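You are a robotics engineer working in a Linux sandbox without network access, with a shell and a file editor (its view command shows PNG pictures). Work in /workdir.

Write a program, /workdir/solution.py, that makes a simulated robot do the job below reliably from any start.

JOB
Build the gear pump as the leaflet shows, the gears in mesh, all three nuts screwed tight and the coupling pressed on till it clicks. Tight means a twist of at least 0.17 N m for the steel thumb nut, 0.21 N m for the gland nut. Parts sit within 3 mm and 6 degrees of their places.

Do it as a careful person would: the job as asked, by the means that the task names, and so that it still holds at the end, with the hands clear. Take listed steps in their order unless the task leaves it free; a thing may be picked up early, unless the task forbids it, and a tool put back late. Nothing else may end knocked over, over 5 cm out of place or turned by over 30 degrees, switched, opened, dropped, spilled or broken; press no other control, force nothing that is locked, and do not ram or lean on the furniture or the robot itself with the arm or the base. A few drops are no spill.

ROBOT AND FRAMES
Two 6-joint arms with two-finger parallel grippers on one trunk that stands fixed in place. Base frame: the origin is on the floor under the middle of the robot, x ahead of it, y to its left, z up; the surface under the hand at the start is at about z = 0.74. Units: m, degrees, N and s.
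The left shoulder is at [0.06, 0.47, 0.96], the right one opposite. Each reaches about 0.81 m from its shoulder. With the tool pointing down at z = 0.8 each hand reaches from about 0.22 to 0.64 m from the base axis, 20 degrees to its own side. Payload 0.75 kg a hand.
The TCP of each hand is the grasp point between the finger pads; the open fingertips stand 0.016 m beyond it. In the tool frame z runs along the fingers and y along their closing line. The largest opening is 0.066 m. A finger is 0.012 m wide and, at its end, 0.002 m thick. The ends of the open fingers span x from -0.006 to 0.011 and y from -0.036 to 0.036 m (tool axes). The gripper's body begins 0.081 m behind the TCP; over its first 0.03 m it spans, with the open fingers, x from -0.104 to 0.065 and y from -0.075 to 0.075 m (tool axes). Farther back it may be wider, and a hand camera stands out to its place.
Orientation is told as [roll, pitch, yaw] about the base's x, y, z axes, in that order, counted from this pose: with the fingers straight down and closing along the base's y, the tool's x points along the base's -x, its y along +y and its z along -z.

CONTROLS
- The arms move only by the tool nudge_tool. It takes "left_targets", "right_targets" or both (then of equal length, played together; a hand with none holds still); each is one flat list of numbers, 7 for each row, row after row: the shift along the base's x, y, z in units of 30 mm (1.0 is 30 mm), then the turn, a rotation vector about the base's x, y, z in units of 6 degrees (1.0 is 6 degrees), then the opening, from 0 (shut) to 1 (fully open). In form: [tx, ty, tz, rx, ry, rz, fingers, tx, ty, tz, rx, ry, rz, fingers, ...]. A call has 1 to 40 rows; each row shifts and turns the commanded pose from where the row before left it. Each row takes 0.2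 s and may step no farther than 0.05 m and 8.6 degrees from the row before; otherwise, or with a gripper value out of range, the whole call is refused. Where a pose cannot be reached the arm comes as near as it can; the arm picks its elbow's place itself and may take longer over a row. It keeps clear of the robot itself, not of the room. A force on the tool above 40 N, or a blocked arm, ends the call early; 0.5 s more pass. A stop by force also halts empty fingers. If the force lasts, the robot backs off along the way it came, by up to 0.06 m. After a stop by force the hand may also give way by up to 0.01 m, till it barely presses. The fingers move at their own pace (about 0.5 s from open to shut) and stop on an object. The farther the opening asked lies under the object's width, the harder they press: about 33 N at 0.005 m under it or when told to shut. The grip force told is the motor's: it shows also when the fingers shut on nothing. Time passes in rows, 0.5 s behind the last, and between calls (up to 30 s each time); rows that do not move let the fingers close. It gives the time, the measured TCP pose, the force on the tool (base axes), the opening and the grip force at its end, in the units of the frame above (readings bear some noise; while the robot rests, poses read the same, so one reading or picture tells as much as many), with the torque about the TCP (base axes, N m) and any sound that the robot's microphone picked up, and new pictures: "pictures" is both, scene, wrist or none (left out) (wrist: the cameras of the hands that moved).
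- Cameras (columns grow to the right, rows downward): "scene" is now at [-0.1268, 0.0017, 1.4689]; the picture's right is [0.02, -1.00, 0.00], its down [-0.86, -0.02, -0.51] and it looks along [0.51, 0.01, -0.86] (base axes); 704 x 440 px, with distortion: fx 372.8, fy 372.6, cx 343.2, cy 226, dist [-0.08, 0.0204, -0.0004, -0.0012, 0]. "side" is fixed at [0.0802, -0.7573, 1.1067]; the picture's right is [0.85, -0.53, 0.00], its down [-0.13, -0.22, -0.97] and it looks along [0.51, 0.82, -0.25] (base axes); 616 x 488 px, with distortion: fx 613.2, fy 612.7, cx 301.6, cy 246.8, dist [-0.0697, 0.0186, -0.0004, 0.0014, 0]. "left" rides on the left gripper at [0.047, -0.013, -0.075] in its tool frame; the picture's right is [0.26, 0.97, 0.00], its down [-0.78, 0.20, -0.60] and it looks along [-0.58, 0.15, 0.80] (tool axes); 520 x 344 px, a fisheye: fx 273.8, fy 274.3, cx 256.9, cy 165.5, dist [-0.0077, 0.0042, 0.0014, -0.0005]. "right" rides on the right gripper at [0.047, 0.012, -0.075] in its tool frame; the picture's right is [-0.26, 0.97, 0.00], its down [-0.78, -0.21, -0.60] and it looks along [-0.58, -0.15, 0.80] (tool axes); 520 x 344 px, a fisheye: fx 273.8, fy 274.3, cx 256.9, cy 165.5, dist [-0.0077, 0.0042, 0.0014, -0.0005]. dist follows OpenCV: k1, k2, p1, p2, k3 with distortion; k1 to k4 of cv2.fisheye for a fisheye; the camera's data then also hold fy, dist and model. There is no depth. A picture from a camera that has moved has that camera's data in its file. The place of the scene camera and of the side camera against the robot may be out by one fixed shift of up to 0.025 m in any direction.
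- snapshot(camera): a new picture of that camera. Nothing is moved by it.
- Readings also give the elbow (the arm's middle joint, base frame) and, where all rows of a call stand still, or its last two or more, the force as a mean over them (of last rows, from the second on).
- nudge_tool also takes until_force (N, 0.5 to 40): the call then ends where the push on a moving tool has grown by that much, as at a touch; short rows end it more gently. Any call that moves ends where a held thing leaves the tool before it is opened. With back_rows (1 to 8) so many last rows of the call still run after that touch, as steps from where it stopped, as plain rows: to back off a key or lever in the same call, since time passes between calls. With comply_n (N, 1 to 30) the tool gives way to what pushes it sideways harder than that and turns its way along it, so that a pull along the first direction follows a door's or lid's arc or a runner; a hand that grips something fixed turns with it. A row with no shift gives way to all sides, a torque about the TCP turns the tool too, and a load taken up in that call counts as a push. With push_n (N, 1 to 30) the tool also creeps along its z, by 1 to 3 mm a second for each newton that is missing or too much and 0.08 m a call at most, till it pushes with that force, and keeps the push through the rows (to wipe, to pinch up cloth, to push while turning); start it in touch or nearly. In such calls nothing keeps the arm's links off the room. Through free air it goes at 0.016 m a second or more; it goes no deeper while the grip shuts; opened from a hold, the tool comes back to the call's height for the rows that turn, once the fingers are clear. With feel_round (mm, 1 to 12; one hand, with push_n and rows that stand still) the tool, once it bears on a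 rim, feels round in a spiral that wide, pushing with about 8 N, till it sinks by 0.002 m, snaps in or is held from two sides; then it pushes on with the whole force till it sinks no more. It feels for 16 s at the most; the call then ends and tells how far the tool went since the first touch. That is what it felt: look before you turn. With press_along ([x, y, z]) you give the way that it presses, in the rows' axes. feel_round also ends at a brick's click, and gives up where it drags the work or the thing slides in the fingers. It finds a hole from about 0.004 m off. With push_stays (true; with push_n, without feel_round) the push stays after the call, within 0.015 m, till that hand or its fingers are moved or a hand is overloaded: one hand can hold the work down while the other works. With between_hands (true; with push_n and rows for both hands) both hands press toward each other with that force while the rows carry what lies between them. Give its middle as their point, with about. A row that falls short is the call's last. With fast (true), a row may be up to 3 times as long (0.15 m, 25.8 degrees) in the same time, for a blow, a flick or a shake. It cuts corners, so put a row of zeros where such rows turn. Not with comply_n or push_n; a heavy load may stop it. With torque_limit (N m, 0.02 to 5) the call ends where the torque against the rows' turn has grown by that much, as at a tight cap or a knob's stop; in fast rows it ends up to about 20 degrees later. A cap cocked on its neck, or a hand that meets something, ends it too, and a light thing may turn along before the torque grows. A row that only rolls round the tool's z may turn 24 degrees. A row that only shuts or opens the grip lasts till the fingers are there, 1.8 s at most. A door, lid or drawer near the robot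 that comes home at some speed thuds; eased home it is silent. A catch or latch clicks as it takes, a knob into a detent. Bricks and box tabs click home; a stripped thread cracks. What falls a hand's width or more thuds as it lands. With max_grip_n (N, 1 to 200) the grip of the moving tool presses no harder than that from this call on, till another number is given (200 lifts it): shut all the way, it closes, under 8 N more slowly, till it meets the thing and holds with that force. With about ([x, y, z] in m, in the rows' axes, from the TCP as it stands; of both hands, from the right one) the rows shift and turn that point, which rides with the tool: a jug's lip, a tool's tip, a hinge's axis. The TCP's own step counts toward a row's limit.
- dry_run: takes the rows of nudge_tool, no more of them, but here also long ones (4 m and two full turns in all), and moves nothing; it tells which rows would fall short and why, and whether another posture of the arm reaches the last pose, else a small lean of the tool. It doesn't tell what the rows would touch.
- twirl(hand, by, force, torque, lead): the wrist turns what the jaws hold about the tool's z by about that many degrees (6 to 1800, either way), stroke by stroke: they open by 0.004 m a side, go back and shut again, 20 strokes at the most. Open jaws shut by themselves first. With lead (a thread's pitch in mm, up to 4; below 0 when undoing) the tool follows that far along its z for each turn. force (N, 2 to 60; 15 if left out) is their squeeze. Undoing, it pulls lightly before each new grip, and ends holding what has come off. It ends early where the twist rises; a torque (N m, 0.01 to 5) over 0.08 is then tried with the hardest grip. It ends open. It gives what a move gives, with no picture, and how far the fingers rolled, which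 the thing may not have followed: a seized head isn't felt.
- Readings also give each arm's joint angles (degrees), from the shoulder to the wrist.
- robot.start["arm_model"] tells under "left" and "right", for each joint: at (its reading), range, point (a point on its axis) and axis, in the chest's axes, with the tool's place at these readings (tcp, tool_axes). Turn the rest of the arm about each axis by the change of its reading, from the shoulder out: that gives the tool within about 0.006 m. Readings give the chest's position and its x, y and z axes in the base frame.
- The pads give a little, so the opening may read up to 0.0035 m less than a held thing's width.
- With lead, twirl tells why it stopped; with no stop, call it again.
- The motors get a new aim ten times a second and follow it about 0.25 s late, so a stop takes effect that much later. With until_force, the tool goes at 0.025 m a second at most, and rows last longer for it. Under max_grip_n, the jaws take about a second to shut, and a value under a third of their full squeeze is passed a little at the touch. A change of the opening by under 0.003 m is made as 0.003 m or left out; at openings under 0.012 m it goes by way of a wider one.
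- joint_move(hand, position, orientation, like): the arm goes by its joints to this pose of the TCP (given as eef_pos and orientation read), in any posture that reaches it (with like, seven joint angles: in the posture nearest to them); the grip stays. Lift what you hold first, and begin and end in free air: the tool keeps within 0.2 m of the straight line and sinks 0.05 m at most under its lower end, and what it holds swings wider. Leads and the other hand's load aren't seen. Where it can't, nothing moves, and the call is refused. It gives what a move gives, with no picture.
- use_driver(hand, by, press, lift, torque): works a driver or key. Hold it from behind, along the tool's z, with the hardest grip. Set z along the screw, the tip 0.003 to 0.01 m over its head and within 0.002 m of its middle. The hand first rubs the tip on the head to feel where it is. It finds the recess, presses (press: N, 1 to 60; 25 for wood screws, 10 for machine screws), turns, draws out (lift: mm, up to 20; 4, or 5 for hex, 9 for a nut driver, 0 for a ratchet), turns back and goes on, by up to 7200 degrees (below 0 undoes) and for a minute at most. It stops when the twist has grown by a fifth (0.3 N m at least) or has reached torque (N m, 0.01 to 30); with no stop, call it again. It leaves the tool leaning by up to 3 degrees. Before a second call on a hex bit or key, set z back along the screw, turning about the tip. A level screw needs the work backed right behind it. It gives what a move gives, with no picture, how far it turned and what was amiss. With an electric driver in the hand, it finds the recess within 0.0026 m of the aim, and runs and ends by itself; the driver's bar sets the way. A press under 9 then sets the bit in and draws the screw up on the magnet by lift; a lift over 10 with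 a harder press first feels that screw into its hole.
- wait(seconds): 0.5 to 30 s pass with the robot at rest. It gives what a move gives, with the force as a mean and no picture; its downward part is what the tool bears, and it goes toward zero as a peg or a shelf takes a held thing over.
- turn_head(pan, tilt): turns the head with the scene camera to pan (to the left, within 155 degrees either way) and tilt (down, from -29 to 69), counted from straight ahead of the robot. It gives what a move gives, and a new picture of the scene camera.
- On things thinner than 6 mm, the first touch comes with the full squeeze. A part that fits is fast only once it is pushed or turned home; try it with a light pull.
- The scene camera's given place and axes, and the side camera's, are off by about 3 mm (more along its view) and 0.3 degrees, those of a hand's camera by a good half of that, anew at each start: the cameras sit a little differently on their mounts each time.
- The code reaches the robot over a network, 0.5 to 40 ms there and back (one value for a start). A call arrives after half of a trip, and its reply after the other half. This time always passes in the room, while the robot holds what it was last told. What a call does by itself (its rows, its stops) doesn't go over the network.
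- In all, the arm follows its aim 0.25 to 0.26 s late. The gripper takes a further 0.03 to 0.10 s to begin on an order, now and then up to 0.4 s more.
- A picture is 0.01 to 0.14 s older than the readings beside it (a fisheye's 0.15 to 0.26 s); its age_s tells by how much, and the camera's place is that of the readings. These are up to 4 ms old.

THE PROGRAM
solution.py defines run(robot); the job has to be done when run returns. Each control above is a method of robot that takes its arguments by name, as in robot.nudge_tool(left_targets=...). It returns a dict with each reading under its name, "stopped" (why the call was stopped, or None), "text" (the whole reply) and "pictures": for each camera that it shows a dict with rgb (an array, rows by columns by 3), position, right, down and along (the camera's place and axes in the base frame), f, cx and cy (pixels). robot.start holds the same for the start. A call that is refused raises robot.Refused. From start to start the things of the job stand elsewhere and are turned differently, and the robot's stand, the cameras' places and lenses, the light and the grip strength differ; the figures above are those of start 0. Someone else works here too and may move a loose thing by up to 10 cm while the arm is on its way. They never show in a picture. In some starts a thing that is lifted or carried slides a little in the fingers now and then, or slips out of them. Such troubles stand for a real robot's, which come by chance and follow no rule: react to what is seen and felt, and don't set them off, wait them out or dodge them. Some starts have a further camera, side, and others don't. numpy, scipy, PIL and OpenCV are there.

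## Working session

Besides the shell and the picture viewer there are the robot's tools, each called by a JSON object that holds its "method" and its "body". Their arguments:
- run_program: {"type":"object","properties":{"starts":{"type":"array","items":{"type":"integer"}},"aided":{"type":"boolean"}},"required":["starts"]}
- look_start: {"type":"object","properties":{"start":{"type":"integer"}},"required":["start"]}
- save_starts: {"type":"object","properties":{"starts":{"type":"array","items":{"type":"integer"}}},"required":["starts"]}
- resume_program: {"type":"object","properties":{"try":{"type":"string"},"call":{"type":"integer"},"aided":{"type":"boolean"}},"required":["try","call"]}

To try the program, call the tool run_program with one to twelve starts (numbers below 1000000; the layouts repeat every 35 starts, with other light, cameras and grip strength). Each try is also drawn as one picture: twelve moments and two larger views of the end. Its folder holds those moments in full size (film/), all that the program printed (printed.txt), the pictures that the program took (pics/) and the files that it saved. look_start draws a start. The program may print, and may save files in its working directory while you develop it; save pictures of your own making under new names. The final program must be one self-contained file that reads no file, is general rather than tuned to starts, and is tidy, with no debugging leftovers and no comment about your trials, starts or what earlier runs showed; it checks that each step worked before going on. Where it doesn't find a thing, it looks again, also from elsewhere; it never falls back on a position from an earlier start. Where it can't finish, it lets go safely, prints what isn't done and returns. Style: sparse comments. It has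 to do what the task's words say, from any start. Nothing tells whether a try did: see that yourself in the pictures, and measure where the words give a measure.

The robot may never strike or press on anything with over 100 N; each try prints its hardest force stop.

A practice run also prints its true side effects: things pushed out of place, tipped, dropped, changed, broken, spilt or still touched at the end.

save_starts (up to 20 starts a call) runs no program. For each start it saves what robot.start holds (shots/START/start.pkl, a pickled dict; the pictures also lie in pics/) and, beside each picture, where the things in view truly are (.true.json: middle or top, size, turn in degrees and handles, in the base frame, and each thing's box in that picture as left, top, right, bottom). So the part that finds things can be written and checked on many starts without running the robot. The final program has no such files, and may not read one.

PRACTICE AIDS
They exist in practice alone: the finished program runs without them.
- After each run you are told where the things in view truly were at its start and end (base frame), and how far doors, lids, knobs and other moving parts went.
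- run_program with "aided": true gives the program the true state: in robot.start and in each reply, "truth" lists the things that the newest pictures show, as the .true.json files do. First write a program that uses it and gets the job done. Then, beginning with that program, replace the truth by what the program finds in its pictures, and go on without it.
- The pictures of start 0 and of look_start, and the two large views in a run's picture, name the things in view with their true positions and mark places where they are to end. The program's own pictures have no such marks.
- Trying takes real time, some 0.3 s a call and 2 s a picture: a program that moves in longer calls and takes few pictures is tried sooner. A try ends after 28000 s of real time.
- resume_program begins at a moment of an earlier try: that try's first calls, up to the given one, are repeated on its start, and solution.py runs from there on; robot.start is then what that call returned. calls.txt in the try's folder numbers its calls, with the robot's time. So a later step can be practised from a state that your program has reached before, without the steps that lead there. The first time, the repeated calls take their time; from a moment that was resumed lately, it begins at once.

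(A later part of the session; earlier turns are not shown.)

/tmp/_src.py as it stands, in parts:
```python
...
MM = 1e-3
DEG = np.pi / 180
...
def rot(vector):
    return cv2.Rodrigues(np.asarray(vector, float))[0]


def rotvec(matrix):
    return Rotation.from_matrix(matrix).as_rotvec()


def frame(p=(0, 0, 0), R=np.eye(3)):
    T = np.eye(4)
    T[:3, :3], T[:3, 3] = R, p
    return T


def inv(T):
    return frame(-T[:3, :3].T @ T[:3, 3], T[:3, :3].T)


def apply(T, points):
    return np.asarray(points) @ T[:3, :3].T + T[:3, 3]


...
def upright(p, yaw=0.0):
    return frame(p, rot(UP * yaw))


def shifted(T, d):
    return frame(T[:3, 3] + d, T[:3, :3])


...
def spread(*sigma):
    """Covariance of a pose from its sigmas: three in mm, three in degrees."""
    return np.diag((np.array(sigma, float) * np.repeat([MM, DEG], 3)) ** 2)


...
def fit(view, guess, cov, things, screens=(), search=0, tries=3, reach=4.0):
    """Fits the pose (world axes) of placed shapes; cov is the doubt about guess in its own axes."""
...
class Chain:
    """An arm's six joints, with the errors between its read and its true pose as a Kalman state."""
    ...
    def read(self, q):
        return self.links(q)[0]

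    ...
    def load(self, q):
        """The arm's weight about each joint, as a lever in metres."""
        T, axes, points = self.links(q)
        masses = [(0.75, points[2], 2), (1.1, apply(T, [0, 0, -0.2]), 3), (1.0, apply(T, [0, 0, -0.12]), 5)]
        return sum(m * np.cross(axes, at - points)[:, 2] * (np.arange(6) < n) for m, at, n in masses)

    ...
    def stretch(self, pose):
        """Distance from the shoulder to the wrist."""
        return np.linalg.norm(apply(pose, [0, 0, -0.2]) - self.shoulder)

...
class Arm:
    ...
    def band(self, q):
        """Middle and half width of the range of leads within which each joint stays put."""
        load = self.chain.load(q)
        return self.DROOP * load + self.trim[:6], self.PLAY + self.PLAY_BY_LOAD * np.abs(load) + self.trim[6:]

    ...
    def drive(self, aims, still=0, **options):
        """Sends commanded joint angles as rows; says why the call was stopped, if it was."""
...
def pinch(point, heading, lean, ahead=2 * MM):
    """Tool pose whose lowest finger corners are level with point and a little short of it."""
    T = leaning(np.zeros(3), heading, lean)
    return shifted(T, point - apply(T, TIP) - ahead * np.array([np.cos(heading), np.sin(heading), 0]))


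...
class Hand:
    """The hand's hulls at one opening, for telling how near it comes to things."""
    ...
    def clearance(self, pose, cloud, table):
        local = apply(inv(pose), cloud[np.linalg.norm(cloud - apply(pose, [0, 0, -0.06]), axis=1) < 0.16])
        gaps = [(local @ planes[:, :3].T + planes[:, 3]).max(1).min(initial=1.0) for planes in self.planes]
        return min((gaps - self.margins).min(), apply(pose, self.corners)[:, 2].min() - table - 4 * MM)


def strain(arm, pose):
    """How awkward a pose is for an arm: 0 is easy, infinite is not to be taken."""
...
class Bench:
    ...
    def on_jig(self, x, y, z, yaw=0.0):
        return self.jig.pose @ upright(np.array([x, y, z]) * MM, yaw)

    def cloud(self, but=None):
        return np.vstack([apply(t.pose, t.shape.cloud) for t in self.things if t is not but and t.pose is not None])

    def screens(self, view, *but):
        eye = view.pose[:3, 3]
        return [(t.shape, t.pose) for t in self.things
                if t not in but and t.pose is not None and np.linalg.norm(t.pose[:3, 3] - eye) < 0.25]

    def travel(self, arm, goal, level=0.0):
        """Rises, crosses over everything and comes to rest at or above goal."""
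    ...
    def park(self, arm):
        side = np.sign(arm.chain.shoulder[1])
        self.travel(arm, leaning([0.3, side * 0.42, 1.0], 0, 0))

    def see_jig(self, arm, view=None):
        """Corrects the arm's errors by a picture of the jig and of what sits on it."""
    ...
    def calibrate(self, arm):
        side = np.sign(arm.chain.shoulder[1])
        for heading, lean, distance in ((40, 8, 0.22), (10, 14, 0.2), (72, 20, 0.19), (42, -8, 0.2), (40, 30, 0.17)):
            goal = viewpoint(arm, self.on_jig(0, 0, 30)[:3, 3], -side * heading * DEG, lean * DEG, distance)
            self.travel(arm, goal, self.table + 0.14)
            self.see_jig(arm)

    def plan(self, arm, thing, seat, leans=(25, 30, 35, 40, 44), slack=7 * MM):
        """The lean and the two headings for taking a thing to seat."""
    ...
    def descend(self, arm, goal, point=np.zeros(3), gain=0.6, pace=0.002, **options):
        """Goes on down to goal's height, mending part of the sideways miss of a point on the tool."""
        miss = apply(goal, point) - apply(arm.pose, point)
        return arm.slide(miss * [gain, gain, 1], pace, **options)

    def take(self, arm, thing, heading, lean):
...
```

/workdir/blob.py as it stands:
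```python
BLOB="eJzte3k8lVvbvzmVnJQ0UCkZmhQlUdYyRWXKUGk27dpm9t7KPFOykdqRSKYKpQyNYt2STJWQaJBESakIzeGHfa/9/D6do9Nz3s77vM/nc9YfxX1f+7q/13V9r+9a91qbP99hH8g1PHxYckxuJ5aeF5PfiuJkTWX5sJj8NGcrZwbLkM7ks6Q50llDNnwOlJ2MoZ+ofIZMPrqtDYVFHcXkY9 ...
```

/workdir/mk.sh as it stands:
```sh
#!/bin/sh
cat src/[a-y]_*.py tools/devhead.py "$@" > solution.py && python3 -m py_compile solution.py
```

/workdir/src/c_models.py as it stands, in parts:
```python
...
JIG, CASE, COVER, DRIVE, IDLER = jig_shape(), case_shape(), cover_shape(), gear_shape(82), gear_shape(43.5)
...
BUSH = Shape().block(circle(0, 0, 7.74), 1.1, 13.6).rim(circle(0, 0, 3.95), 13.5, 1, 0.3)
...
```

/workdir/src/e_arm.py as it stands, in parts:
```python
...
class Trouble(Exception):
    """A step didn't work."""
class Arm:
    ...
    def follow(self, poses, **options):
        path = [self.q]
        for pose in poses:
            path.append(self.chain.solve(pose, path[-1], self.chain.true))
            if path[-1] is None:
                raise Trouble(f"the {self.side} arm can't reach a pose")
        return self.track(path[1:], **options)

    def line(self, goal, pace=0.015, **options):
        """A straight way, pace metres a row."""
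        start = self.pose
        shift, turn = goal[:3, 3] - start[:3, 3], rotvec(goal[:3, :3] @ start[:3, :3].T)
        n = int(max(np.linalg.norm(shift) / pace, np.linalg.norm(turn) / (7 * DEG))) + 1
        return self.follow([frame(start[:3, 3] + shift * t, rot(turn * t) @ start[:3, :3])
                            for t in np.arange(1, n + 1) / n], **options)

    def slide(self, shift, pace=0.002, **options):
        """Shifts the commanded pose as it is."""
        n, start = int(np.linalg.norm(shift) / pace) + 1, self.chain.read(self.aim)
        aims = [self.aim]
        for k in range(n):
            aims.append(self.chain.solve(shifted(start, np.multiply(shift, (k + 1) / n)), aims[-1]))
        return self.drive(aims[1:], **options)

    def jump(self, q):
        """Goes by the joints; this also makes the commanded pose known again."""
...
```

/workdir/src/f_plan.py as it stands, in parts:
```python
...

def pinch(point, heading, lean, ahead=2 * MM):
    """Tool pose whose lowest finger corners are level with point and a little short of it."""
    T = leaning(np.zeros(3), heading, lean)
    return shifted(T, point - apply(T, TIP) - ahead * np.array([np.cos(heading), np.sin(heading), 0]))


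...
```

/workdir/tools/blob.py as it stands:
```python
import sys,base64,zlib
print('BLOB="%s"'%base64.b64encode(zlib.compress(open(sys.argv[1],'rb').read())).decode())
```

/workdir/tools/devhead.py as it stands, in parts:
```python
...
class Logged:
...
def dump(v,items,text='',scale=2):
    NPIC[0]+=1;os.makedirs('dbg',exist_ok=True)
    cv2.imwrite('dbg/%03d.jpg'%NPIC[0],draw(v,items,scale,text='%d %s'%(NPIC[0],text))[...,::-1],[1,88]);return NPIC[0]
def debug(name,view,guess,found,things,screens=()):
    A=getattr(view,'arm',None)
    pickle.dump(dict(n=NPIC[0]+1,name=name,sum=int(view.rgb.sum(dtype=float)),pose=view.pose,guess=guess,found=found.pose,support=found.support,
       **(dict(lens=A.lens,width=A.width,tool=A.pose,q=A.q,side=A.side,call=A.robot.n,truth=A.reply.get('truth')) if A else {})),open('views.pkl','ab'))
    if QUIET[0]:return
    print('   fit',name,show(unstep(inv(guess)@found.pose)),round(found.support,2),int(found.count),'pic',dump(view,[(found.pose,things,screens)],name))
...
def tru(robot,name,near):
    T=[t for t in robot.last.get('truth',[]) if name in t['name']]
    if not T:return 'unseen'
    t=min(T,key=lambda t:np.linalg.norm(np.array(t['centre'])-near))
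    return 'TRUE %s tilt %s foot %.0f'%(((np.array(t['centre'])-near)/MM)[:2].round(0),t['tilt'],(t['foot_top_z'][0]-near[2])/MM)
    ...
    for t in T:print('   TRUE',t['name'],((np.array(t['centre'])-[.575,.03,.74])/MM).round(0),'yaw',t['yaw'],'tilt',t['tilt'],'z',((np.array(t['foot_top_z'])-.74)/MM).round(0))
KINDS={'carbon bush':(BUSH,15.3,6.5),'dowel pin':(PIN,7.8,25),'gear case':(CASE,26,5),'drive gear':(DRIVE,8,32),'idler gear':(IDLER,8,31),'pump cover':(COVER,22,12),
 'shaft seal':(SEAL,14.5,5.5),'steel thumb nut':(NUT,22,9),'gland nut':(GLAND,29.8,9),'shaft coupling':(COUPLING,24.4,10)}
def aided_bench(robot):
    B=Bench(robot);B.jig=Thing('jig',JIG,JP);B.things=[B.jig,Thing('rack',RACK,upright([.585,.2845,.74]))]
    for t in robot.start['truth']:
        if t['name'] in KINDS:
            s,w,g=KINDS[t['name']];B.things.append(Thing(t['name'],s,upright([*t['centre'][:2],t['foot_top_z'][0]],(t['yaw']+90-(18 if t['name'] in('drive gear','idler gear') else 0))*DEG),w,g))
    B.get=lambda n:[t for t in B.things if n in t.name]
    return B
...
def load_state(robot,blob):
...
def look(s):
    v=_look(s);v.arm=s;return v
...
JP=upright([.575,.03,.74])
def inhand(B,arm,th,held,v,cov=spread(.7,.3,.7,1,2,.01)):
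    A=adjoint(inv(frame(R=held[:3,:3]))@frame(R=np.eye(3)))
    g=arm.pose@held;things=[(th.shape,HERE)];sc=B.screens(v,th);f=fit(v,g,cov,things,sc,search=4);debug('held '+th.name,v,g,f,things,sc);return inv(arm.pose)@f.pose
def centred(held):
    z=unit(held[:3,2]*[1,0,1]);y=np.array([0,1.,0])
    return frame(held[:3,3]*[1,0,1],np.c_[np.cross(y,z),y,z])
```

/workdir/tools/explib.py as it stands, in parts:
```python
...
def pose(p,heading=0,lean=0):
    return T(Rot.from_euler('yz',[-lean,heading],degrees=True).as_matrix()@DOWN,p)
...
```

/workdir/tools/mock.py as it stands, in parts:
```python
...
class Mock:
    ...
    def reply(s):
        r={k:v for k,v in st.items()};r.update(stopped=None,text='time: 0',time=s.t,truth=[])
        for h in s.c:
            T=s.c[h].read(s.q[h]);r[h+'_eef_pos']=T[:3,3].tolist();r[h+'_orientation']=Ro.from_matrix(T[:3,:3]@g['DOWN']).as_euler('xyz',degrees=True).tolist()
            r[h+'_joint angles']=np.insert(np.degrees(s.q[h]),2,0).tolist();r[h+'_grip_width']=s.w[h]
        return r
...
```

```bash
cd /workdir; cat > /tmp/a.py <<'E'
import sys;sys.path.insert(0,'tools')
from dev import *
st=pickle.load(open('shots/0/start.pkl','rb'))
class A:pass
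a=A();a.chain=Chain(st,'left');J=upright([.575,.03,.74]);cloud=apply(J,JIG.cloud);H=Hand(.0223)
for y in(-12.5,12.5):
  print('bore',y,'   heading',np.arange(-70,11,10))
  for lean in(25,30,35,40,45,50,55):
    row=[]
    for h in np.arange(-70,11,10):
        T=pinch(apply(J,np.array([0,y,44])*MM),h*DEG,lean*DEG);row.append('%5.1f/%3.0f/%3.0f'%(strain(a,T),H.clearance(T,cloud[cloud[:,2]>.74+.043],.74)/MM,a.chain.stretch(T)*1000))
    print(lean,' '.join(row))
E
python3 /tmp/a.py
```

```text
bore -12.5    heading [-70 -60 -50 -40 -30 -20 -10   0  10]
25   inf/ 17/612   inf/ 14/606   inf/ 11/602   inf/ 11/600   inf/ 12/602   inf/ 13/607   inf/ 14/614   inf/ 13/624   inf/ 10/636
30   inf/ 11/598   2.0/  9/589   1.4/  7/585   1.3/  7/583   1.5/ 10/585   2.2/ 14/591   inf/ 14/600   inf/ 13/612   inf/ 11/627
35   1.4/  6/584   0.7/  4/574   0.4/  3/568   0.3/  5/567   0.4/ 10/569   0.8/ 16/576   1.8/ 15/587   inf/ 14/601   inf/ 12/618
40   0.6/ -0/571   0.3/ -2/560   0.5/ -1/553   0.7/  3/551   0.4/ 10/554   0.3/ 17/563   0.8/ 16/575   2.4/ 15/591   inf/ 12/611
45   0.4/ -6/560   0.8/ -6/547   2.0/ -4/539   inf/  3/537   1.7/ 11/541   0.5/ 18/550   0.5/ 18/564   1.4/ 16/582   inf/ 13/604
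50   0.5/-11/550   1.7/-10/536   inf/ -4/527   inf/  4/524   inf/ 12/529   1.2/ 20/539   0.5/ 19/554   1.0/ 17/575   inf/ 14/598
55   0.8/-11/541   2.3/ -9/526   inf/ -3/516   inf/  5/514   inf/ 14/518   1.7/ 21/529   0.6/ 20/546   0.9/ 18/568   3.1/ 15/594
bore 12.5    heading [-70 -60 -50 -40 -30 -20 -10   0  10]
25   inf/  7/597   2.1/  4/590   1.5/  1/586   1.4/ -1/584   1.5/  3/586   2.0/  7/590   inf/ 10/597   inf/ 13/606   inf/ 14/618
30   1.3/  2/583   0.7/  0/574   0.4/ -3/569   0.3/ -2/567   0.4/  3/569   0.6/  8/574   1.3/ 11/583   2.7/ 13/594   inf/ 14/608
35   0.5/ -1/570   0.2/ -4/559   0.1/ -6/553   0.1/ -2/550   0.1/  4/553   0.2/  8/559   0.5/ 12/569   1.3/ 14/583   inf/ 15/599
40   0.3/ -2/558   0.3/ -7/545   0.9/ -8/538   1.3/ -2/535   0.9/  4/537   0.3/  9/545   0.2/ 12/557   0.7/ 15/572   2.4/ 16/591
45   0.3/ -2/546   1.0/ -9/533   inf/ -8/524   inf/ -1/521   inf/  4/524   1.0/  9/532   0.3/ 13/545   0.5/ 16/563   1.6/ 18/584
50   0.5/ -3/537   1.7/ -8/521   inf/ -7/512   inf/ -1/508   inf/  5/511   1.8/ 10/521   0.6/ 14/535   0.5/ 17/555   1.3/ 19/579
55   0.8/ -3/528   2.1/ -8/512   inf/ -7/501   inf/ -0/497   inf/  6/501   2.3/ 11/511   0.8/ 15/527   0.6/ 18/549   1.1/ 20/574
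```

```bash
cd /workdir; python3 - <<'E'
s=open('tools/devhead.py').read()
i=s.index('def inhand');j=s.index('def centred')
s=s[:i]+'''def inhand(B,arm,th,held,v,cov=spread(.5,.3,.5,.7,5,.01)):
    P=frame([0,0,th.grip+4*MM]);g=arm.pose@held@P;things=[(th.shape,inv(P))];sc=B.screens(v,th);f=fit(v,g,cov,things,sc,search=4);debug('held '+th.name,v,g,f,things,sc);return inv(arm.pose)@f.pose@inv(P)
'''+s[j:]
s=s.replace("'carbon bush':(BUSH,15.3,6.5)","'carbon bush':(BUSH,15.3,6)")
open('tools/devhead.py','w').write(s)
s=open('src/f_plan.py').read()
s=s.replace("ahead=2 * MM","ahead=0.5 * MM")
open('src/f_plan.py','w').write(s)
s=open('src/e_arm.py').read()
s=s.replace('''(k + 1) / n)), aims[-1]))
''','''(k + 1) / n)), aims[-1]))
            if aims[-1] is None:
                raise Trouble(f"the {self.side} arm can't reach a pose")
''')
open('src/e_arm.py','w').write(s)
E
cat > exp11.py <<'E'
def run(robot):
    robot=Logged(robot);B=aided_bench(robot);L,R=B.left,B.right
    B.park(R);B.calibrate(L);th=B.get('bush')[0];rng=np.random.default_rng(int(abs(th.pose[0,3])*1e4))
    lean,h1,h2=B.plan(L,th,B.on_jig(0,-12.5,38),leans=(42,));held=centred(B.take(L,th,h1,lean))
    L.line(shifted(L.pose,[0,0,.02]),.005);L.line(shifted(L.pose,[0,0,.03]),.015);held=centred(inhand(B,L,th,held,L.look()));th.pose=None
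    for y,h in((-12.5,-20),(12.5,-18)):
        S=B.on_jig(0,y,42,h*DEG)
        def at(x,y,z,t):return S@frame(np.array([x,y,z])*MM,rot([0,t*DEG,0]))@inv(held)
        def where():
            T=inv(S)@L.pose@held;return np.r_[T[:3,3]/MM,rotvec(T[:3,:3])[1]/DEG,L.force[2]].round(1)
        B.travel(L,at(0,0,45,0));L.line(at(0,0,25,0));B.see_jig(L);L.line(at(0,0,12,0),.005);B.see_jig(L);QUIET[0]=1
        for k in range(8):
            t=(6,-6,9,-9)[k%4];s=np.sign(t);ex,ey=rng.normal(size=2)*[.8,.4]*(k>1)
            L.line(at(ex-2.5*s,ey,18,t),.005);L.line(at(ex-2.5*s,ey,8,t),.004);v=L.look();held=centred(inhand(B,L,th,held,v));a=where()
            print(y,'t',t,'e',np.round([ex,ey],1),'|',a,tru(robot,'bush',S[:3,3]))
            try:
                B.descend(L,at(ex-2.5*s,ey,-3,t),held[:3,3]);b=where()
                L.slide(S[:3,0]*s*5*MM,.0006);c=where();L.look();print('     ',b,c,tru(robot,'bush',S[:3,3]))
                L.follow([at(ex+s*(2.5-2.5*u),ey,-3-2*u,t*(1-u)) for u in np.linspace(0,1,9)[1:]],free=False);d=where()
                L.look();print('     ',d,tru(robot,'bush',S[:3,3]))
            except Trouble as e:print(e)
            L.line(shifted(L.pose,[0,0,.012]),.004)
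E
./mk.sh exp11.py && python3 tools/mock.py | tail -3
```

```text
12.5 t -9 e [-0.2 -0.4] | [ 2.5 -0.2  8.  -9.  -0.3] unseen
      [ 2.4 -0.3 -3.  -9.  -0.3] [-2.6 -0.3 -3.  -9.  -0.3] unseen
      [-0.   0.2 -4.9  0.  -0.3] unseen
```

{"method": "run_program", "body": {"starts": [0,2], "aided": true}}

```text
start 0: the program ran to its end; ended at 260 s after 181 calls; force stops 0; side effects: gp bush is still touched; picture: runs/020_start0/film.png
truly, at the start (base frame, m): dowel pin middle [0.585, 0.25, 0.76], turned -90.0 degrees; dowel pin middle [0.585, 0.202, 0.76], turned -90.0 degrees; carbon bush middle [0.416, 0.087, 0.747], turned -119.0 degrees; carbon bush middle [0.363, 0.126, 0.747], turned -54.0 degrees; gear case middle [0.494, -0.177, 0.748], turned -93.0 degrees; drive gear middle [0.585, 0.364, 0.785], turned -79.0 degrees; idler gear middle [0.585, 0.304, 0.766], turned -79.0 degrees; pump cover middle [0.658, -0.192, 0.752], turned -77.0 degrees; shaft seal middle [0.473, 0.183, 0.747], turned -88.0 degrees; steel thumb nut middle [0.388, -0.088, 0.75], turned -84.0 degrees; steel thumb nut middle [0.313, -0.071, 0.75], turned -68.0 degrees; gland nut middle [0.362, -0.218, 0.75], turned -69.0 degrees; shaft coupling middle [0.389, 0.285, 0.752], turned -64.0 degrees
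truly, at the end (base frame, m): dowel pin middle [0.585, 0.25, 0.76], turned -90.0 degrees; dowel pin middle [0.585, 0.202, 0.76], turned -90.0 degrees; carbon bush middle [0.576, 0.042, 0.8], turned -18.0 degrees; carbon bush middle [0.363, 0.126, 0.747], turned -54.0 degrees; gear case middle [0.494, -0.177, 0.748], turned -93.0 degrees; drive gear middle [0.585, 0.364, 0.785], turned -79.0 degrees; idler gear middle [0.585, 0.304, 0.766], turned -79.0 degrees; pump cover middle [0.658, -0.192, 0.752], turned -77.0 degrees; shaft seal middle [0.473, 0.183, 0.747], turned -88.0 degrees; steel thumb nut middle [0.388, -0.088, 0.75], turned -84.0 degrees; steel thumb nut middle [0.313, -0.071, 0.75], turned -68.0 degrees; gland nut middle [0.362, -0.218, 0.75], turned -69.0 degrees; shaft coupling middle [0.389, 0.285, 0.752], turned -64.0 degrees; gear pump leaflet middle [0.759, 0.129, 0.873], turned -86.0 degrees
   [ 4.3 -1.5  0.3 -8.   4.6] [ 3.9 -0.8 -0.1 -8.3  1.6] TRUE [ 3. -1.] tilt 7 foot -1
      [-0.4 -0.6 -3.7 -0.5  4.2] TRUE [ 0. -0.] tilt 1 foot -4
-12.5 t 9 e [-0.  -0.3] | [-4.   0.2  6.8 12.   3.7] TRUE [-2.  1.] tilt 10 foot 5
      [-2.8 -0.2  0.1 11.7  4.1] [-1.  -0.3 -3.5 12.5  7.2] TRUE [ 1. -0.] tilt 11 foot -6
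      [-0.5 -0.2 -3.2 -0.3 -5.9] TRUE [ 0. -0.] tilt 2 foot -4
-12.5 t -9 e [0.9 0.1] | [  3.2   0.7   9.1 -12.5   4.6] TRUE [3. 1.] tilt 11 foot 8
      [  4.6  -0.5  -0.1 -12.7   8.3] [  4.6  -0.3  -0.1 -13.3   1.7] TRUE [ 3. -1.] tilt 12 foot -2
      [-0.2 -0.5 -3.6 -0.4  5.5] TRUE [ 0. -0.] tilt 1 foot -4
12.5 t 6 e [ 0. -0.] | [-2.3 -0.   8.3  6.1  3.6] TRUE [0. 1.] tilt 7 foot 7
      [-2.9 -0.1 -0.6  6.1  5.6] [-0.8 -0.1 -4.1  6.3  5. ] TRUE [ 1. -0.] tilt 7 foot -5
      [-1.  -0.1 -4.  -0.1 -6.8] TRUE [0. 1.] tilt 1 foot -4
12.5 t -6 e [ 0. -0.] | [ 2.1  0.6  8.3 -6.4  4.8] TRUE [2. 1.] tilt 5 foot 8
      [ 3.4  0.6 -0.2 -6.5  6.6] [ 3.9  0.6 -0.3 -7.4  2.2] TRUE [ 4. -0.] tilt 6 foot -1
      [ 0.9  0.3 -0.  -0.5  4.8] TRUE [ 1. -0.] tilt 1 foot 0
12.5 t 9 e [1.3 0.4] | [-0.3  0.6  7.6  9.7  2.8] TRUE [2. 1.] tilt 10 foot 6
      [ 1.1 -1.1  2.8  9.1  2.7] [ 4.4 -2.3  1.2  9.1  5.6] TRUE [ 5. -3.] tilt 10 foot 0
      [ 2.5 -0.5 -0.2 -0.6 -4.7] TRUE [ 3. -1.] tilt 0 foot 0
12.5 t -9 e [2.7 0. ] | [ 4.7 -0.4  9.3 -9.7  4.4] TRUE [ 4. -1.] tilt 8 foot 8
      [ 5.6 -0.5 -0.1 -9.9  6.4] [  6.   -0.4  -0.1 -10.4   1.6] TRUE [ 5. -1.] tilt 9 foot -1
      [ 4.5 -0.8 -0.2 -0.8  6.2] TRUE [ 5. -2.] tilt 1 foot 0
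12.5 t 6 e [-0.5 -0.1] | [-3.3 -0.1  8.7  6.   2.6] TRUE [-2.  1.] tilt 7 foot 8
      [-2.5 -0.6 -0.5  5.8  4.7] [-0.1 -0.4 -4.4  6.6  8.8] TRUE [ 1. -0.] tilt 8 foot -5
      [-0.8 -0.3 -4.   0.1 -6.9] TRUE [0. 1.] tilt 1 foot -4
12.5 t -6 e [-0.4  0.1] | [ 0.8  0.4  7.  -6.3  4.7] TRUE [1. 1.] tilt 5 foot 7
      [ 2.7 -0.5 -0.3 -6.4  6.1] [ 2.8 -0.4 -0.4 -7.1  1.6] TRUE [ 2. -0.] tilt 6 foot -1
      [-0.2 -0.7 -3.9 -0.3  3.6] TRUE [ 0. -0.] tilt 1 foot -4
12.5 t 9 e [-0.7  0.8] | [-4.3  2.3  7.   9.5  3. ] TRUE [-2.  3.] tilt 11 foot 6
      [-3.8 -0.  -0.6  9.3  3.8] [-0.7 -0.3 -3.6  9.5  4.9] TRUE [ 1. -0.] tilt 11 foot -5
      [-0.7  0.  -4.  -0.1 -5.7] TRUE [0. 1.] tilt 1 foot -4
12.5 t -9 e [-0.2 -0.4] | [ 0.8 -1.5  6.7 -9.2  4.5] TRUE [ 0. -1.] tilt 8 foot 6
      [ 1.6 -0.5 -0.8 -9.3  9.3] [  1.2  -0.5  -1.1 -10.    1.6] TRUE [ 0. -0.] tilt 8 foot -2
      [-1.  -0.3 -3.9 -0.3  3.6] TRUE [ 0. -0.] tilt 1 foot -4

start 2: the program ran to its end; ended at 258 s after 181 calls; force stops 0; side effects: gp bush is still touched; picture: runs/020_start2/film.png
truly, at the start (base frame, m): dowel pin middle [0.585, 0.25, 0.76], turned -90.0 degrees; dowel pin middle [0.585, 0.202, 0.76], turned -90.0 degrees; carbon bush middle [0.459, 0.083, 0.747], turned -53.0 degrees; carbon bush middle [0.53, 0.208, 0.747], turned -87.0 degrees; gear case middle [0.513, -0.19, 0.748], turned -94.0 degrees; drive gear middle [0.585, 0.364, 0.785], turned -79.0 degrees; idler gear middle [0.585, 0.304, 0.766], turned -79.0 degrees; pump cover middle [0.65, -0.183, 0.752], turned -86.0 degrees; shaft seal middle [0.451, 0.297, 0.747], turned -87.0 degrees; steel thumb nut middle [0.412, -0.001, 0.75], turned -94.0 degrees; steel thumb nut middle [0.371, -0.17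, 0.75], turned -62.0 degrees; gland nut middle [0.409, -0.269, 0.75], turned -129.0 degrees; shaft coupling middle [0.403, 0.265, 0.752], turned -78.0 degrees
truly, at the end (base frame, m): dowel pin middle [0.585, 0.25, 0.76], turned -90.0 degrees; dowel pin middle [0.585, 0.202, 0.76], turned -90.0 degrees; carbon bush middle [0.575, 0.044, 0.794], turned -92.0 degrees; carbon bush middle [0.53, 0.208, 0.747], turned -87.0 degrees; gear case middle [0.513, -0.19, 0.748], turned -94.0 degrees; drive gear middle [0.585, 0.364, 0.785], turned -79.0 degrees; idler gear middle [0.585, 0.304, 0.766], turned -79.0 degrees; pump cover middle [0.65, -0.183, 0.752], turned -86.0 degrees; shaft seal middle [0.451, 0.297, 0.747], turned -87.0 degrees; steel thumb nut middle [0.412, -0.001, 0.75], turned -94.0 degrees; steel thumb nut middle [0.371, -0.17, 0.75], turned -62.0 degrees; gland nut middle [0.409, -0.269, 0.75], turned -129.0 degrees; shaft coupling middle [0.403, 0.265, 0.752], turned -78.0 degrees; gear pump leaflet middle [0.825, -0.088, 0.873], turned -88.0 degrees
 1.] tilt 4 foot 8
      [ 4.3  0.8 -0.2 -6.2  5.1] [ 4.2  0.4 -0.3 -6.9  0.6] TRUE [ 4. -0.] tilt 5 foot -1
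      [ 2.3 -0.2 -0.1 -0.3  5.7] TRUE [ 3. -1.] tilt 1 foot 0
-12.5 t 9 e [-1.9 -0. ] | [-4.1  0.5  9.7  8.5  3.6] TRUE [-2.  2.] tilt 10 foot 8
      [-3.6 -0.  -0.4  8.4  5.3] [-1.   0.2 -3.1  8.8  5. ] TRUE [ 1. -0.] tilt 10 foot -5
      [-0.5  0.3 -3.2 -0.1 -5.8] TRUE [0. 1.] tilt 2 foot -3
-12.5 t -9 e [-0.2  0.2] | [ 2.4  0.2  7.9 -9.2  4.8] TRUE [ 2. -0.] tilt 7 foot 7
      [ 2.5  0.2 -0.3 -9.3  6.6] [ 1.9 -0.2 -0.7 -9.9  0.3] TRUE [ 1. -0.] tilt 8 foot -2
      [ 0.4 -0.3 -3.2 -0.3  7.6] TRUE [ 1. -0.] tilt 1 foot -3
12.5 t 6 e [ 0. -0.] | [-0.  -0.9 11.8  5.7  3.6] TRUE [ 1. -1.] tilt 7 foot 11
      [-0.  -1.   0.3  5.4  4.4] [ 3.2 -2.3  0.2  5.3  5.8] TRUE [ 4. -3.] tilt 7 foot 0
      [ 1.7 -1.1 -0.1 -0.2 -5.7] TRUE [ 2. -1.] tilt 1 foot 0
12.5 t -6 e [0. 0.] | [ 1.1 -0.4  6.3 -6.   3.4] TRUE [ 1. -0.] tilt 5 foot 6
      [ 1.6  0.1 -0.6 -6.1  7.7] [ 1.5  0.2 -0.6 -6.7  1.2] TRUE [1. 1.] tilt 5 foot -1
      [ 0.  -0.3 -3.3 -0.4  6.2] TRUE [ 0. -0.] tilt 1 foot -3
12.5 t 9 e [0.4 0.6] | [-1.8 -0.3  8.6  8.9  3.6] TRUE [ 0. -0.] tilt 10 foot 7
      [-1.8 -0.2 -1.2  8.8  5. ] [-0.5 -0.2 -3.4  9.2  8.8] TRUE [ 1. -0.] tilt 11 foot -5
      [ 0.1 -0.3 -3.5  0.1 -3.2] TRUE [ 1. -0.] tilt 1 foot -3
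12.5 t -9 e [-0.5 -0.1] | [ 1.4 -0.3  7.8 -9.   5. ] TRUE [ 1. -0.] tilt 7 foot 7
      [ 1.8 -0.3 -0.6 -9.2  7.6] [ 2.4 -0.5 -0.5 -9.6  1.4] TRUE [ 2. -0.] tilt 8 foot -2
      [ 0.1 -0.5 -3.2 -0.   5.9] TRUE [ 0. -0.] tilt 2 foot -3
12.5 t 6 e [ 0.5 -0.2] | [-1.9 -1.2  7.9  5.7  3.4] TRUE [-1. -0.] tilt 8 foot 7
      [ 0.6 -1.1  2.8  5.   3.3] [ 3.  -2.   0.6  5.1  6.3] TRUE [ 4. -3.] tilt 7 foot 0
      [ 2.5 -1.5 -0.3 -0.4 -4.5] TRUE [ 2. -2.] tilt 2 foot 0
12.5 t -6 e [-0.2  0.4] | [ 2.5  0.9  7.3 -5.   3. ] TRUE [3. 1.] tilt 4 foot 7
      [ 2.2  1.1 -0.5 -5.1  6.6] [ 2.3  1.  -0.7 -5.5  2.8] TRUE [2. 1.] tilt 4 foot -1
      [ 1.2  0.  -0.1 -0.5  5. ] TRUE [ 2. -0.] tilt 1 foot 0
12.5 t 9 e [-0.1 -0.7] | [-1.6  0.1 10.8  8.1  3.2] TRUE [0. 1.] tilt 10 foot 9
      [-1.  -0.1 -2.8  8.   3.9] [-0.3 -0.2 -3.3  8.6 10.8] TRUE [ 1. -0.] tilt 11 foot -5
      [ 0.  -0.3 -3.4  0.3 -2.7] TRUE [ 1. -0.] tilt 2 foot -3
12.5 t -9 e [-2.1  0.4] | [ 0.4  0.9  8.2 -8.3  3.1] TRUE [0. 2.] tilt 7 foot 7
      [-0.6 -0.3 -3.3 -8.   5.4] [-0.6 -0.4 -3.3 -8.4 -0.9] TRUE [-1.  1.] tilt 7 foot -4
      [-0.9 -0.2 -3.1 -0.2  4.9] TRUE [ 0. -0.] tilt 0 foot -3
```

```bash
cd /workdir; cat > exp10.py <<'E'
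def run(robot):
    robot=Logged(robot);B=load_state(robot,BLOB);L,R=B.left,B.right;D=[]
    def rec(tag):
        m,h=L.band(L.q);D.append(dict(tag=tag,aim=L.aim.copy(),q=L.q.copy(),F=L.force,pose=L.pose,t=L.reply['time'],m=m,h=h))
    L.opening=0.;L.lost=True
    G=pinch(B.on_jig(-20,16,42)[:3,3],-20*DEG,35*DEG,0)
    B.travel(L,G)
    for rep,(d,pace,n) in enumerate([(.002,.003,18),(.004,.0045,9),(.009,.002,4),(.009,.01,4),(.009,.0005,4)]):
        L.line(shifted(G,[0,0,.085]));L.line(shifted(G,[0,0,.065]),.005);rec('start')
        for k in range(n):L.slide([0,0,-d],pace);rec('down%d'%rep)
        for k in range(3):L.drive([],still=3);rec('still')
        for k in range(2):L.slide([0,0,-.003],pace);rec('again')
    pickle.dump((D,L.chain.__dict__),open('D.pkl','wb'))
E
./mk.sh blob.py exp10.py
```

```text
(no output)
```

{"method": "resume_program", "body": {"try": "017_start2", "call": 123}}

```text
start 2: the program ran to its end; ended at 339 s after 77 calls; force stops 0; side effects: none; picture: runs/021_start2/film.png
truly, at the start (base frame, m): dowel pin middle [0.585, 0.25, 0.76], turned -90.0 degrees; dowel pin middle [0.585, 0.202, 0.76], turned -90.0 degrees; carbon bush middle [0.459, 0.083, 0.747], turned -53.0 degrees; carbon bush middle [0.53, 0.208, 0.747], turned -87.0 degrees; gear case middle [0.513, -0.19, 0.748], turned -94.0 degrees; drive gear middle [0.585, 0.364, 0.785], turned -79.0 degrees; idler gear middle [0.585, 0.304, 0.766], turned -79.0 degrees; pump cover middle [0.65, -0.183, 0.752], turned -86.0 degrees; shaft seal middle [0.451, 0.297, 0.747], turned -87.0 degrees; steel thumb nut middle [0.412, -0.001, 0.75], turned -94.0 degrees; steel thumb nut middle [0.371, -0.17, 0.75], turned -62.0 degrees; gland nut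 middle [0.409, -0.269, 0.75], turned -129.0 degrees; shaft coupling middle [0.403, 0.265, 0.752], turned -78.0 degrees
truly, at the end (base frame, m): dowel pin middle [0.589, -0.006, 0.786], turned 166.0 degrees; dowel pin middle [0.589, 0.066, 0.786], turned 180.0 degrees; carbon bush middle [0.575, 0.042, 0.775], turned -105.0 degrees; carbon bush middle [0.574, 0.019, 0.786], turned -168.0 degrees; gear case middle [0.513, -0.19, 0.748], turned -94.0 degrees; drive gear middle [0.585, 0.364, 0.785], turned -79.0 degrees; idler gear middle [0.585, 0.304, 0.766], turned -79.0 degrees; pump cover middle [0.65, -0.183, 0.752], turned -86.0 degrees; shaft seal middle [0.451, 0.297, 0.747], turned -87.0 degrees; steel thumb nut middle [0.412, -0.001, 0.75], turned -94.0 degrees; steel thumb nut middle [0.371, -0.17, 0.75], turned -62.0 degrees; gland nut middle [0.409, -0.269, 0.75], turned -129.0 degrees; shaft coupling middle [0.403, 0.265, 0.752], turned -78.0 degrees; gear pump leaflet middle [0.825, -0.088, 0.873], turned -88.0 degrees
```

```bash
cd /workdir; cat > /tmp/a.py <<'E'
import sys;sys.path.insert(0,'tools')
from dev import *
D,c=pickle.load(open('runs/021_start2/D.pkl','rb'))
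for d in D:print('%6s t%.1f'%(d['tag'],d['t']),(d['pose'][:3,3]-D[0]['pose'][:3,3]).round(4)*1000,'q2 %.2f'%(d['q'][1]/DEG),'lead',((d['aim']-d['q'])/DEG)[:3],'edge %.2f'%((d['m']+d['h'])[1]/DEG),'fz',d['F'][2])
E
python3 /tmp/a.py
```

```text
 start t253.3 [0. 0. 0.] q2 46.48 lead [-0.01 -0.19 -0.3 ] edge -0.40 fz 3.7
 down0 t254.1 [-0.   0.3 -1.7] q2 46.54 lead [-0.01 -0.09 -0.43] edge -0.40 fz 3.7
 down0 t254.8 [-0.3  0.5 -5.8] q2 46.90 lead [-0.   -0.31 -0.36] edge -0.40 fz 2.9
 down0 t255.5 [-0.5  0.8 -9.3] q2 47.21 lead [-0.   -0.47 -0.29] edge -0.40 fz 2.8
 down0 t256.2 [-0.2  0.4 -9.8] q2 47.28 lead [-0.01 -0.38 -0.19] edge -0.40 fz 2.8
 down0 t256.9 [  0.2  -0.2 -11.2] q2 47.46 lead [-0.01 -0.4  -0.1 ] edge -0.40 fz 3.7
 down0 t257.6 [  0.2  -0.1 -13. ] q2 47.52 lead [ 0.   -0.31 -0.28] edge -0.40 fz 3.5
 down0 t258.4 [ -0.   -0.  -14.8] q2 47.63 lead [-0.01 -0.26 -0.34] edge -0.40 fz 3.9
 down0 t259.1 [  0.2   0.1 -16.5] q2 47.77 lead [ 0.01 -0.24 -0.31] edge -0.40 fz 4.0
 down0 t259.8 [ -0.2   0.2 -20.1] q2 48.10 lead [-0.01 -0.41 -0.25] edge -0.40 fz 3.5
 down0 t260.5 [  0.1   0.3 -21.1] q2 48.17 lead [ 0.01 -0.31 -0.26] edge -0.40 fz 3.4
 down0 t261.2 [ -0.    0.3 -23.4] q2 48.40 lead [ 0.01 -0.38 -0.16] edge -0.40 fz 3.4
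 down0 t261.9 [  0.4   0.  -24.9] q2 48.59 lead [ 0.01 -0.4  -0.04] edge -0.40 fz 4.0
 down0 t262.6 [  0.3   0.  -27.6] q2 48.85 lead [ 0.01 -0.49  0.02] edge -0.40 fz 3.6
 down0 t263.4 [ -0.1   0.1 -29.2] q2 48.85 lead [ 0.   -0.32 -0.29] edge -0.40 fz 3.8
 down0 t264.1 [ -0.1   0.4 -31.6] q2 49.08 lead [-0.   -0.38 -0.2 ] edge -0.40 fz 3.3
 down0 t264.8 [  0.2  -0.2 -32.6] q2 49.22 lead [-0.   -0.34 -0.15] edge -0.40 fz 3.9
 down0 t265.5 [  0.1   0.3 -35.6] q2 49.47 lead [ 0.01 -0.42 -0.14] edge -0.40 fz 3.4
 down0 t266.2 [  0.2   0.2 -37.5] q2 49.68 lead [ 0.01 -0.45 -0.05] edge -0.40 fz 2.9
 still t267.3 [  0.3   0.1 -37.7] q2 49.70 lead [ 0.01 -0.47 -0.09] edge -0.40 fz 3.6
 still t268.5 [  0.3   0.3 -38. ] q2 49.71 lead [ 0.02 -0.47 -0.13] edge -0.40 fz 3.49
 still t269.6 [  0.1   0.4 -38.4] q2 49.73 lead [ 0.02 -0.5  -0.14] edge -0.40 fz 3.13
 again t270.5 [  0.1   0.4 -40.4] q2 49.93 lead [-0.   -0.43 -0.08] edge -0.40 fz 3.6
 again t271.4 [  0.2   0.7 -43.7] q2 50.23 lead [ 0.01 -0.45 -0.1 ] edge -0.40 fz 2.8
 start t274.9 [ 1.5  0.8 -1. ] q2 46.96 lead [ 0.04 -0.64  0.53] edge -0.41 fz 3.4
 down1 t275.6 [ 1.6  0.4 -4.3] q2 47.24 lead [ 0.03 -0.62  0.61] edge -0.41 fz 3.1
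 down1 t276.3 [ 1.9  0.3 -8.3] q2 47.59 lead [ 0.03 -0.67  0.68] edge -0.41 fz 3.4
 down1 t277.0 [  1.7   0.6 -13.4] q2 48.00 lead [ 0.02 -0.77  0.7 ] edge -0.41 fz 3.1
 down1 t277.7 [  1.2   0.8 -16.8] q2 48.11 lead [ 0.01 -0.56  0.38] edge -0.41 fz 4.1
 down1 t278.4 [  1.4   0.2 -20.8] q2 48.51 lead [ 0.01 -0.63  0.5 ] edge -0.41 fz 2.6
 down1 t279.1 [  1.1   1.1 -25.2] q2 48.78 lead [ 0.02 -0.57  0.35] edge -0.41 fz 3.2
 down1 t279.9 [  1.    0.8 -30.1] q2 49.28 lead [-0.   -0.72  0.5 ] edge -0.41 fz 1.9
 down1 t280.6 [  1.2   0.7 -34.1] q2 49.68 lead [ 0.   -0.78  0.61] edge -0.41 fz 3.2
 down1 t281.3 [  1.3   0.6 -37. ] q2 49.89 lead [ 0.   -0.63  0.47] edge -0.41 fz 3.1
 still t282.4 [  1.2   0.7 -37.5] q2 49.91 lead [ 0.01 -0.65  0.41] edge -0.41 fz 3.65
 still t283.5 [  0.3   0.8 -39.8] q2 49.91 lead [-0.01 -0.65 -0.06] edge -0.41 fz 2.98
 still t284.6 [  0.2   0.9 -40.2] q2 49.94 lead [-0.01 -0.68 -0.07] edge -0.41 fz 2.79
 again t285.4 [  0.2   1.3 -41.6] q2 49.96 lead [ 0.   -0.43 -0.29] edge -0.41 fz 3.0
 again t286.1 [ -0.    1.5 -45.7] q2 50.35 lead [ 0.01 -0.54 -0.23] edge -0.41 fz 3.1
 start t289.3 [ 1.3  0.4 -2.1] q2 47.02 lead [ 0.03 -0.74  0.47] edge -0.45 fz 4.1
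 down2 t290.9 [  1.7   0.  -10. ] q2 47.75 lead [ 0.02 -0.78  0.75] edge -0.45 fz 2.8
 down2 t292.4 [  0.5   1.3 -21.1] q2 48.37 lead [ 0.02 -0.69  0.24] edge -0.45 fz 3.0
 down2 t293.9 [  0.8   0.9 -28.8] q2 49.02 lead [ 0.02 -0.58  0.21] edge -0.45 fz 3.8
 down2 t295.4 [  0.7   0.8 -38. ] q2 49.91 lead [-0.   -0.68  0.4 ] edge -0.45 fz 3.8
 still t296.5 [  0.6   0.8 -38.4] q2 49.92 lead [-0.   -0.69  0.34] edge -0.45 fz 3.25
 still t297.6 [  0.6   0.9 -38.7] q2 49.94 lead [ 0.   -0.71  0.32] edge -0.45 fz 3.02
 still t298.8 [  0.5   1.  -39.1] q2 49.97 lead [ 0.   -0.74  0.31] edge -0.45 fz 2.77
 again t299.7 [  0.5   1.  -40. ] q2 49.97 lead [-0.   -0.47  0.16] edge -0.45 fz 3.2
 again t300.6 [  0.1   1.3 -44.8] q2 50.43 lead [-0.02 -0.66  0.24] edge -0.45 fz 3.0
 start t303.9 [-0.2  0.2 -1.5] q2 46.56 lead [ 0.04 -0.28 -0.37] edge -0.44 fz 3.0
 down3 t304.6 [ -0.3   0.2 -10.1] q2 47.22 lead [ 0.03 -0.27 -0.29] edge -0.44 fz 4.9
 down3 t305.4 [ -0.7   0.7 -19.1] q2 47.81 lead [ 0.01 -0.14 -0.58] edge -0.44 fz 3.7
 down3 t306.1 [ -0.5   0.5 -28.7] q2 48.74 lead [ 0.03 -0.31 -0.32] edge -0.44 fz 3.5
 down3 t306.8 [ -0.2  -0.1 -36.2] q2 49.52 lead [ 0.01 -0.3  -0.07] edge -0.44 fz 3.7
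 still t307.9 [ -0.2   0.  -36.6] q2 49.54 lead [ 0.02 -0.33 -0.1 ] edge -0.44 fz 3.49
 still t309.0 [ -0.3   0.3 -37. ] q2 49.54 lead [ 0.03 -0.32 -0.18] edge -0.44 fz 3.29
 still t310.2 [ -0.4   0.5 -37.4] q2 49.55 lead [ 0.03 -0.34 -0.2 ] edge -0.44 fz 3.05
 again t310.9 [ -0.2   0.3 -39.4] q2 49.77 lead [ 0.02 -0.28 -0.14] edge -0.44 fz 2.9
 again t311.6 [ -0.4   0.3 -41.9] q2 49.93 lead [ 0.02 -0.17 -0.29] edge -0.44 fz 2.7
 start t314.8 [ 0.8  1.  -2.1] q2 47.06 lead [ 0.04 -0.77  0.63] edge -0.44 fz 2.9
 down4 t319.2 [  0.6   0.7 -10.4] q2 47.52 lead [ 0.02 -0.55  0.24] edge -0.44 fz 3.4
 down4 t323.5 [  0.7   0.6 -21.4] q2 48.51 lead [ 0.01 -0.82  0.39] edge -0.44 fz 2.9
 down4 t327.8 [  0.1   1.  -31.1] q2 49.27 lead [ 0.01 -0.83  0.32] edge -0.44 fz 4.0
 down4 t332.1 [ -0.1   1.  -40. ] q2 50.04 lead [-0.   -0.81  0.32] edge -0.44 fz 3.4
 still t333.3 [ -0.1   1.1 -40.3] q2 50.05 lead [ 0.01 -0.82  0.28] edge -0.44 fz 3.11
 still t334.4 [ -0.1   1.1 -40.5] q2 50.06 lead [ 0.01 -0.83  0.25] edge -0.44 fz 2.83
 still t335.5 [ -0.2   1.1 -40.6] q2 50.06 lead [ 0.   -0.84  0.25] edge -0.44 fz 2.76
 again t337.4 [  0.1   0.7 -42.7] q2 50.31 lead [-0.03 -0.81  0.33] edge -0.44 fz 3.3
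 again t339.4 [  0.5   0.3 -43.8] q2 50.44 lead [-0.01 -0.67  0.39] edge -0.44 fz 3.6
```

```bash
cd /workdir; cat > exp10.py <<'E'
def run(robot):
    robot=Logged(robot);B=load_state(robot,BLOB);L,R=B.left,B.right;D=[]
    def rec(tag):
        m,h=L.band(L.q);D.append(dict(tag=tag,aim=L.aim.copy(),q=L.q.copy(),F=L.force,pose=L.pose,t=L.reply['time'],m=m,h=h,G=G))
    L.opening=0.015;L.lost=True
    for y,h in((-12.5,-41.5),(12.5,-18)):
      G=pinch(B.on_jig(-3,y,42)[:3,3],h*DEG,35*DEG,0)
      B.travel(L,G)
      for rep in range(3):
        L.line(shifted(G,[0,0,.055]));L.line(shifted(G,[0,0,.035]),.005);rec('start')
        for k in range(6):L.slide([0,0,-.003],.002);rec('down%d'%rep)
    pickle.dump((D,L.chain.__dict__),open('D.pkl','wb'))
E
./mk.sh blob.py exp10.py
```

```text
(no output)
```

{"method": "resume_program", "body": {"try": "017_start2", "call": 123}}

```text
start 2: the program ran to its end; ended at 303 s after 53 calls; force stops 0; side effects: none; picture: runs/022_start2/film.png
truly, at the start (base frame, m): dowel pin middle [0.585, 0.25, 0.76], turned -90.0 degrees; dowel pin middle [0.585, 0.202, 0.76], turned -90.0 degrees; carbon bush middle [0.459, 0.083, 0.747], turned -53.0 degrees; carbon bush middle [0.53, 0.208, 0.747], turned -87.0 degrees; gear case middle [0.513, -0.19, 0.748], turned -94.0 degrees; drive gear middle [0.585, 0.364, 0.785], turned -79.0 degrees; idler gear middle [0.585, 0.304, 0.766], turned -79.0 degrees; pump cover middle [0.65, -0.183, 0.752], turned -86.0 degrees; shaft seal middle [0.451, 0.297, 0.747], turned -87.0 degrees; steel thumb nut middle [0.412, -0.001, 0.75], turned -94.0 degrees; steel thumb nut middle [0.371, -0.17, 0.75], turned -62.0 degrees; gland nut middle [0.409, -0.269,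 0.75], turned -129.0 degrees; shaft coupling middle [0.403, 0.265, 0.752], turned -78.0 degrees
truly, at the end (base frame, m): dowel pin middle [0.589, -0.006, 0.786], turned 166.0 degrees; dowel pin middle [0.589, 0.066, 0.786], turned 180.0 degrees; carbon bush middle [0.575, 0.042, 0.775], turned -105.0 degrees; carbon bush middle [0.574, 0.019, 0.786], turned -168.0 degrees; gear case middle [0.513, -0.19, 0.748], turned -94.0 degrees; drive gear middle [0.585, 0.364, 0.785], turned -79.0 degrees; idler gear middle [0.585, 0.304, 0.766], turned -79.0 degrees; pump cover middle [0.65, -0.183, 0.752], turned -86.0 degrees; shaft seal middle [0.451, 0.297, 0.747], turned -87.0 degrees; steel thumb nut middle [0.412, -0.001, 0.75], turned -94.0 degrees; steel thumb nut middle [0.371, -0.17, 0.75], turned -62.0 degrees; gland nut middle [0.409, -0.269, 0.75], turned -129.0 degrees; shaft coupling middle [0.403, 0.265, 0.752], turned -78.0 degrees; gear pump leaflet middle [0.825, -0.088, 0.873], turned -88.0 degrees
```

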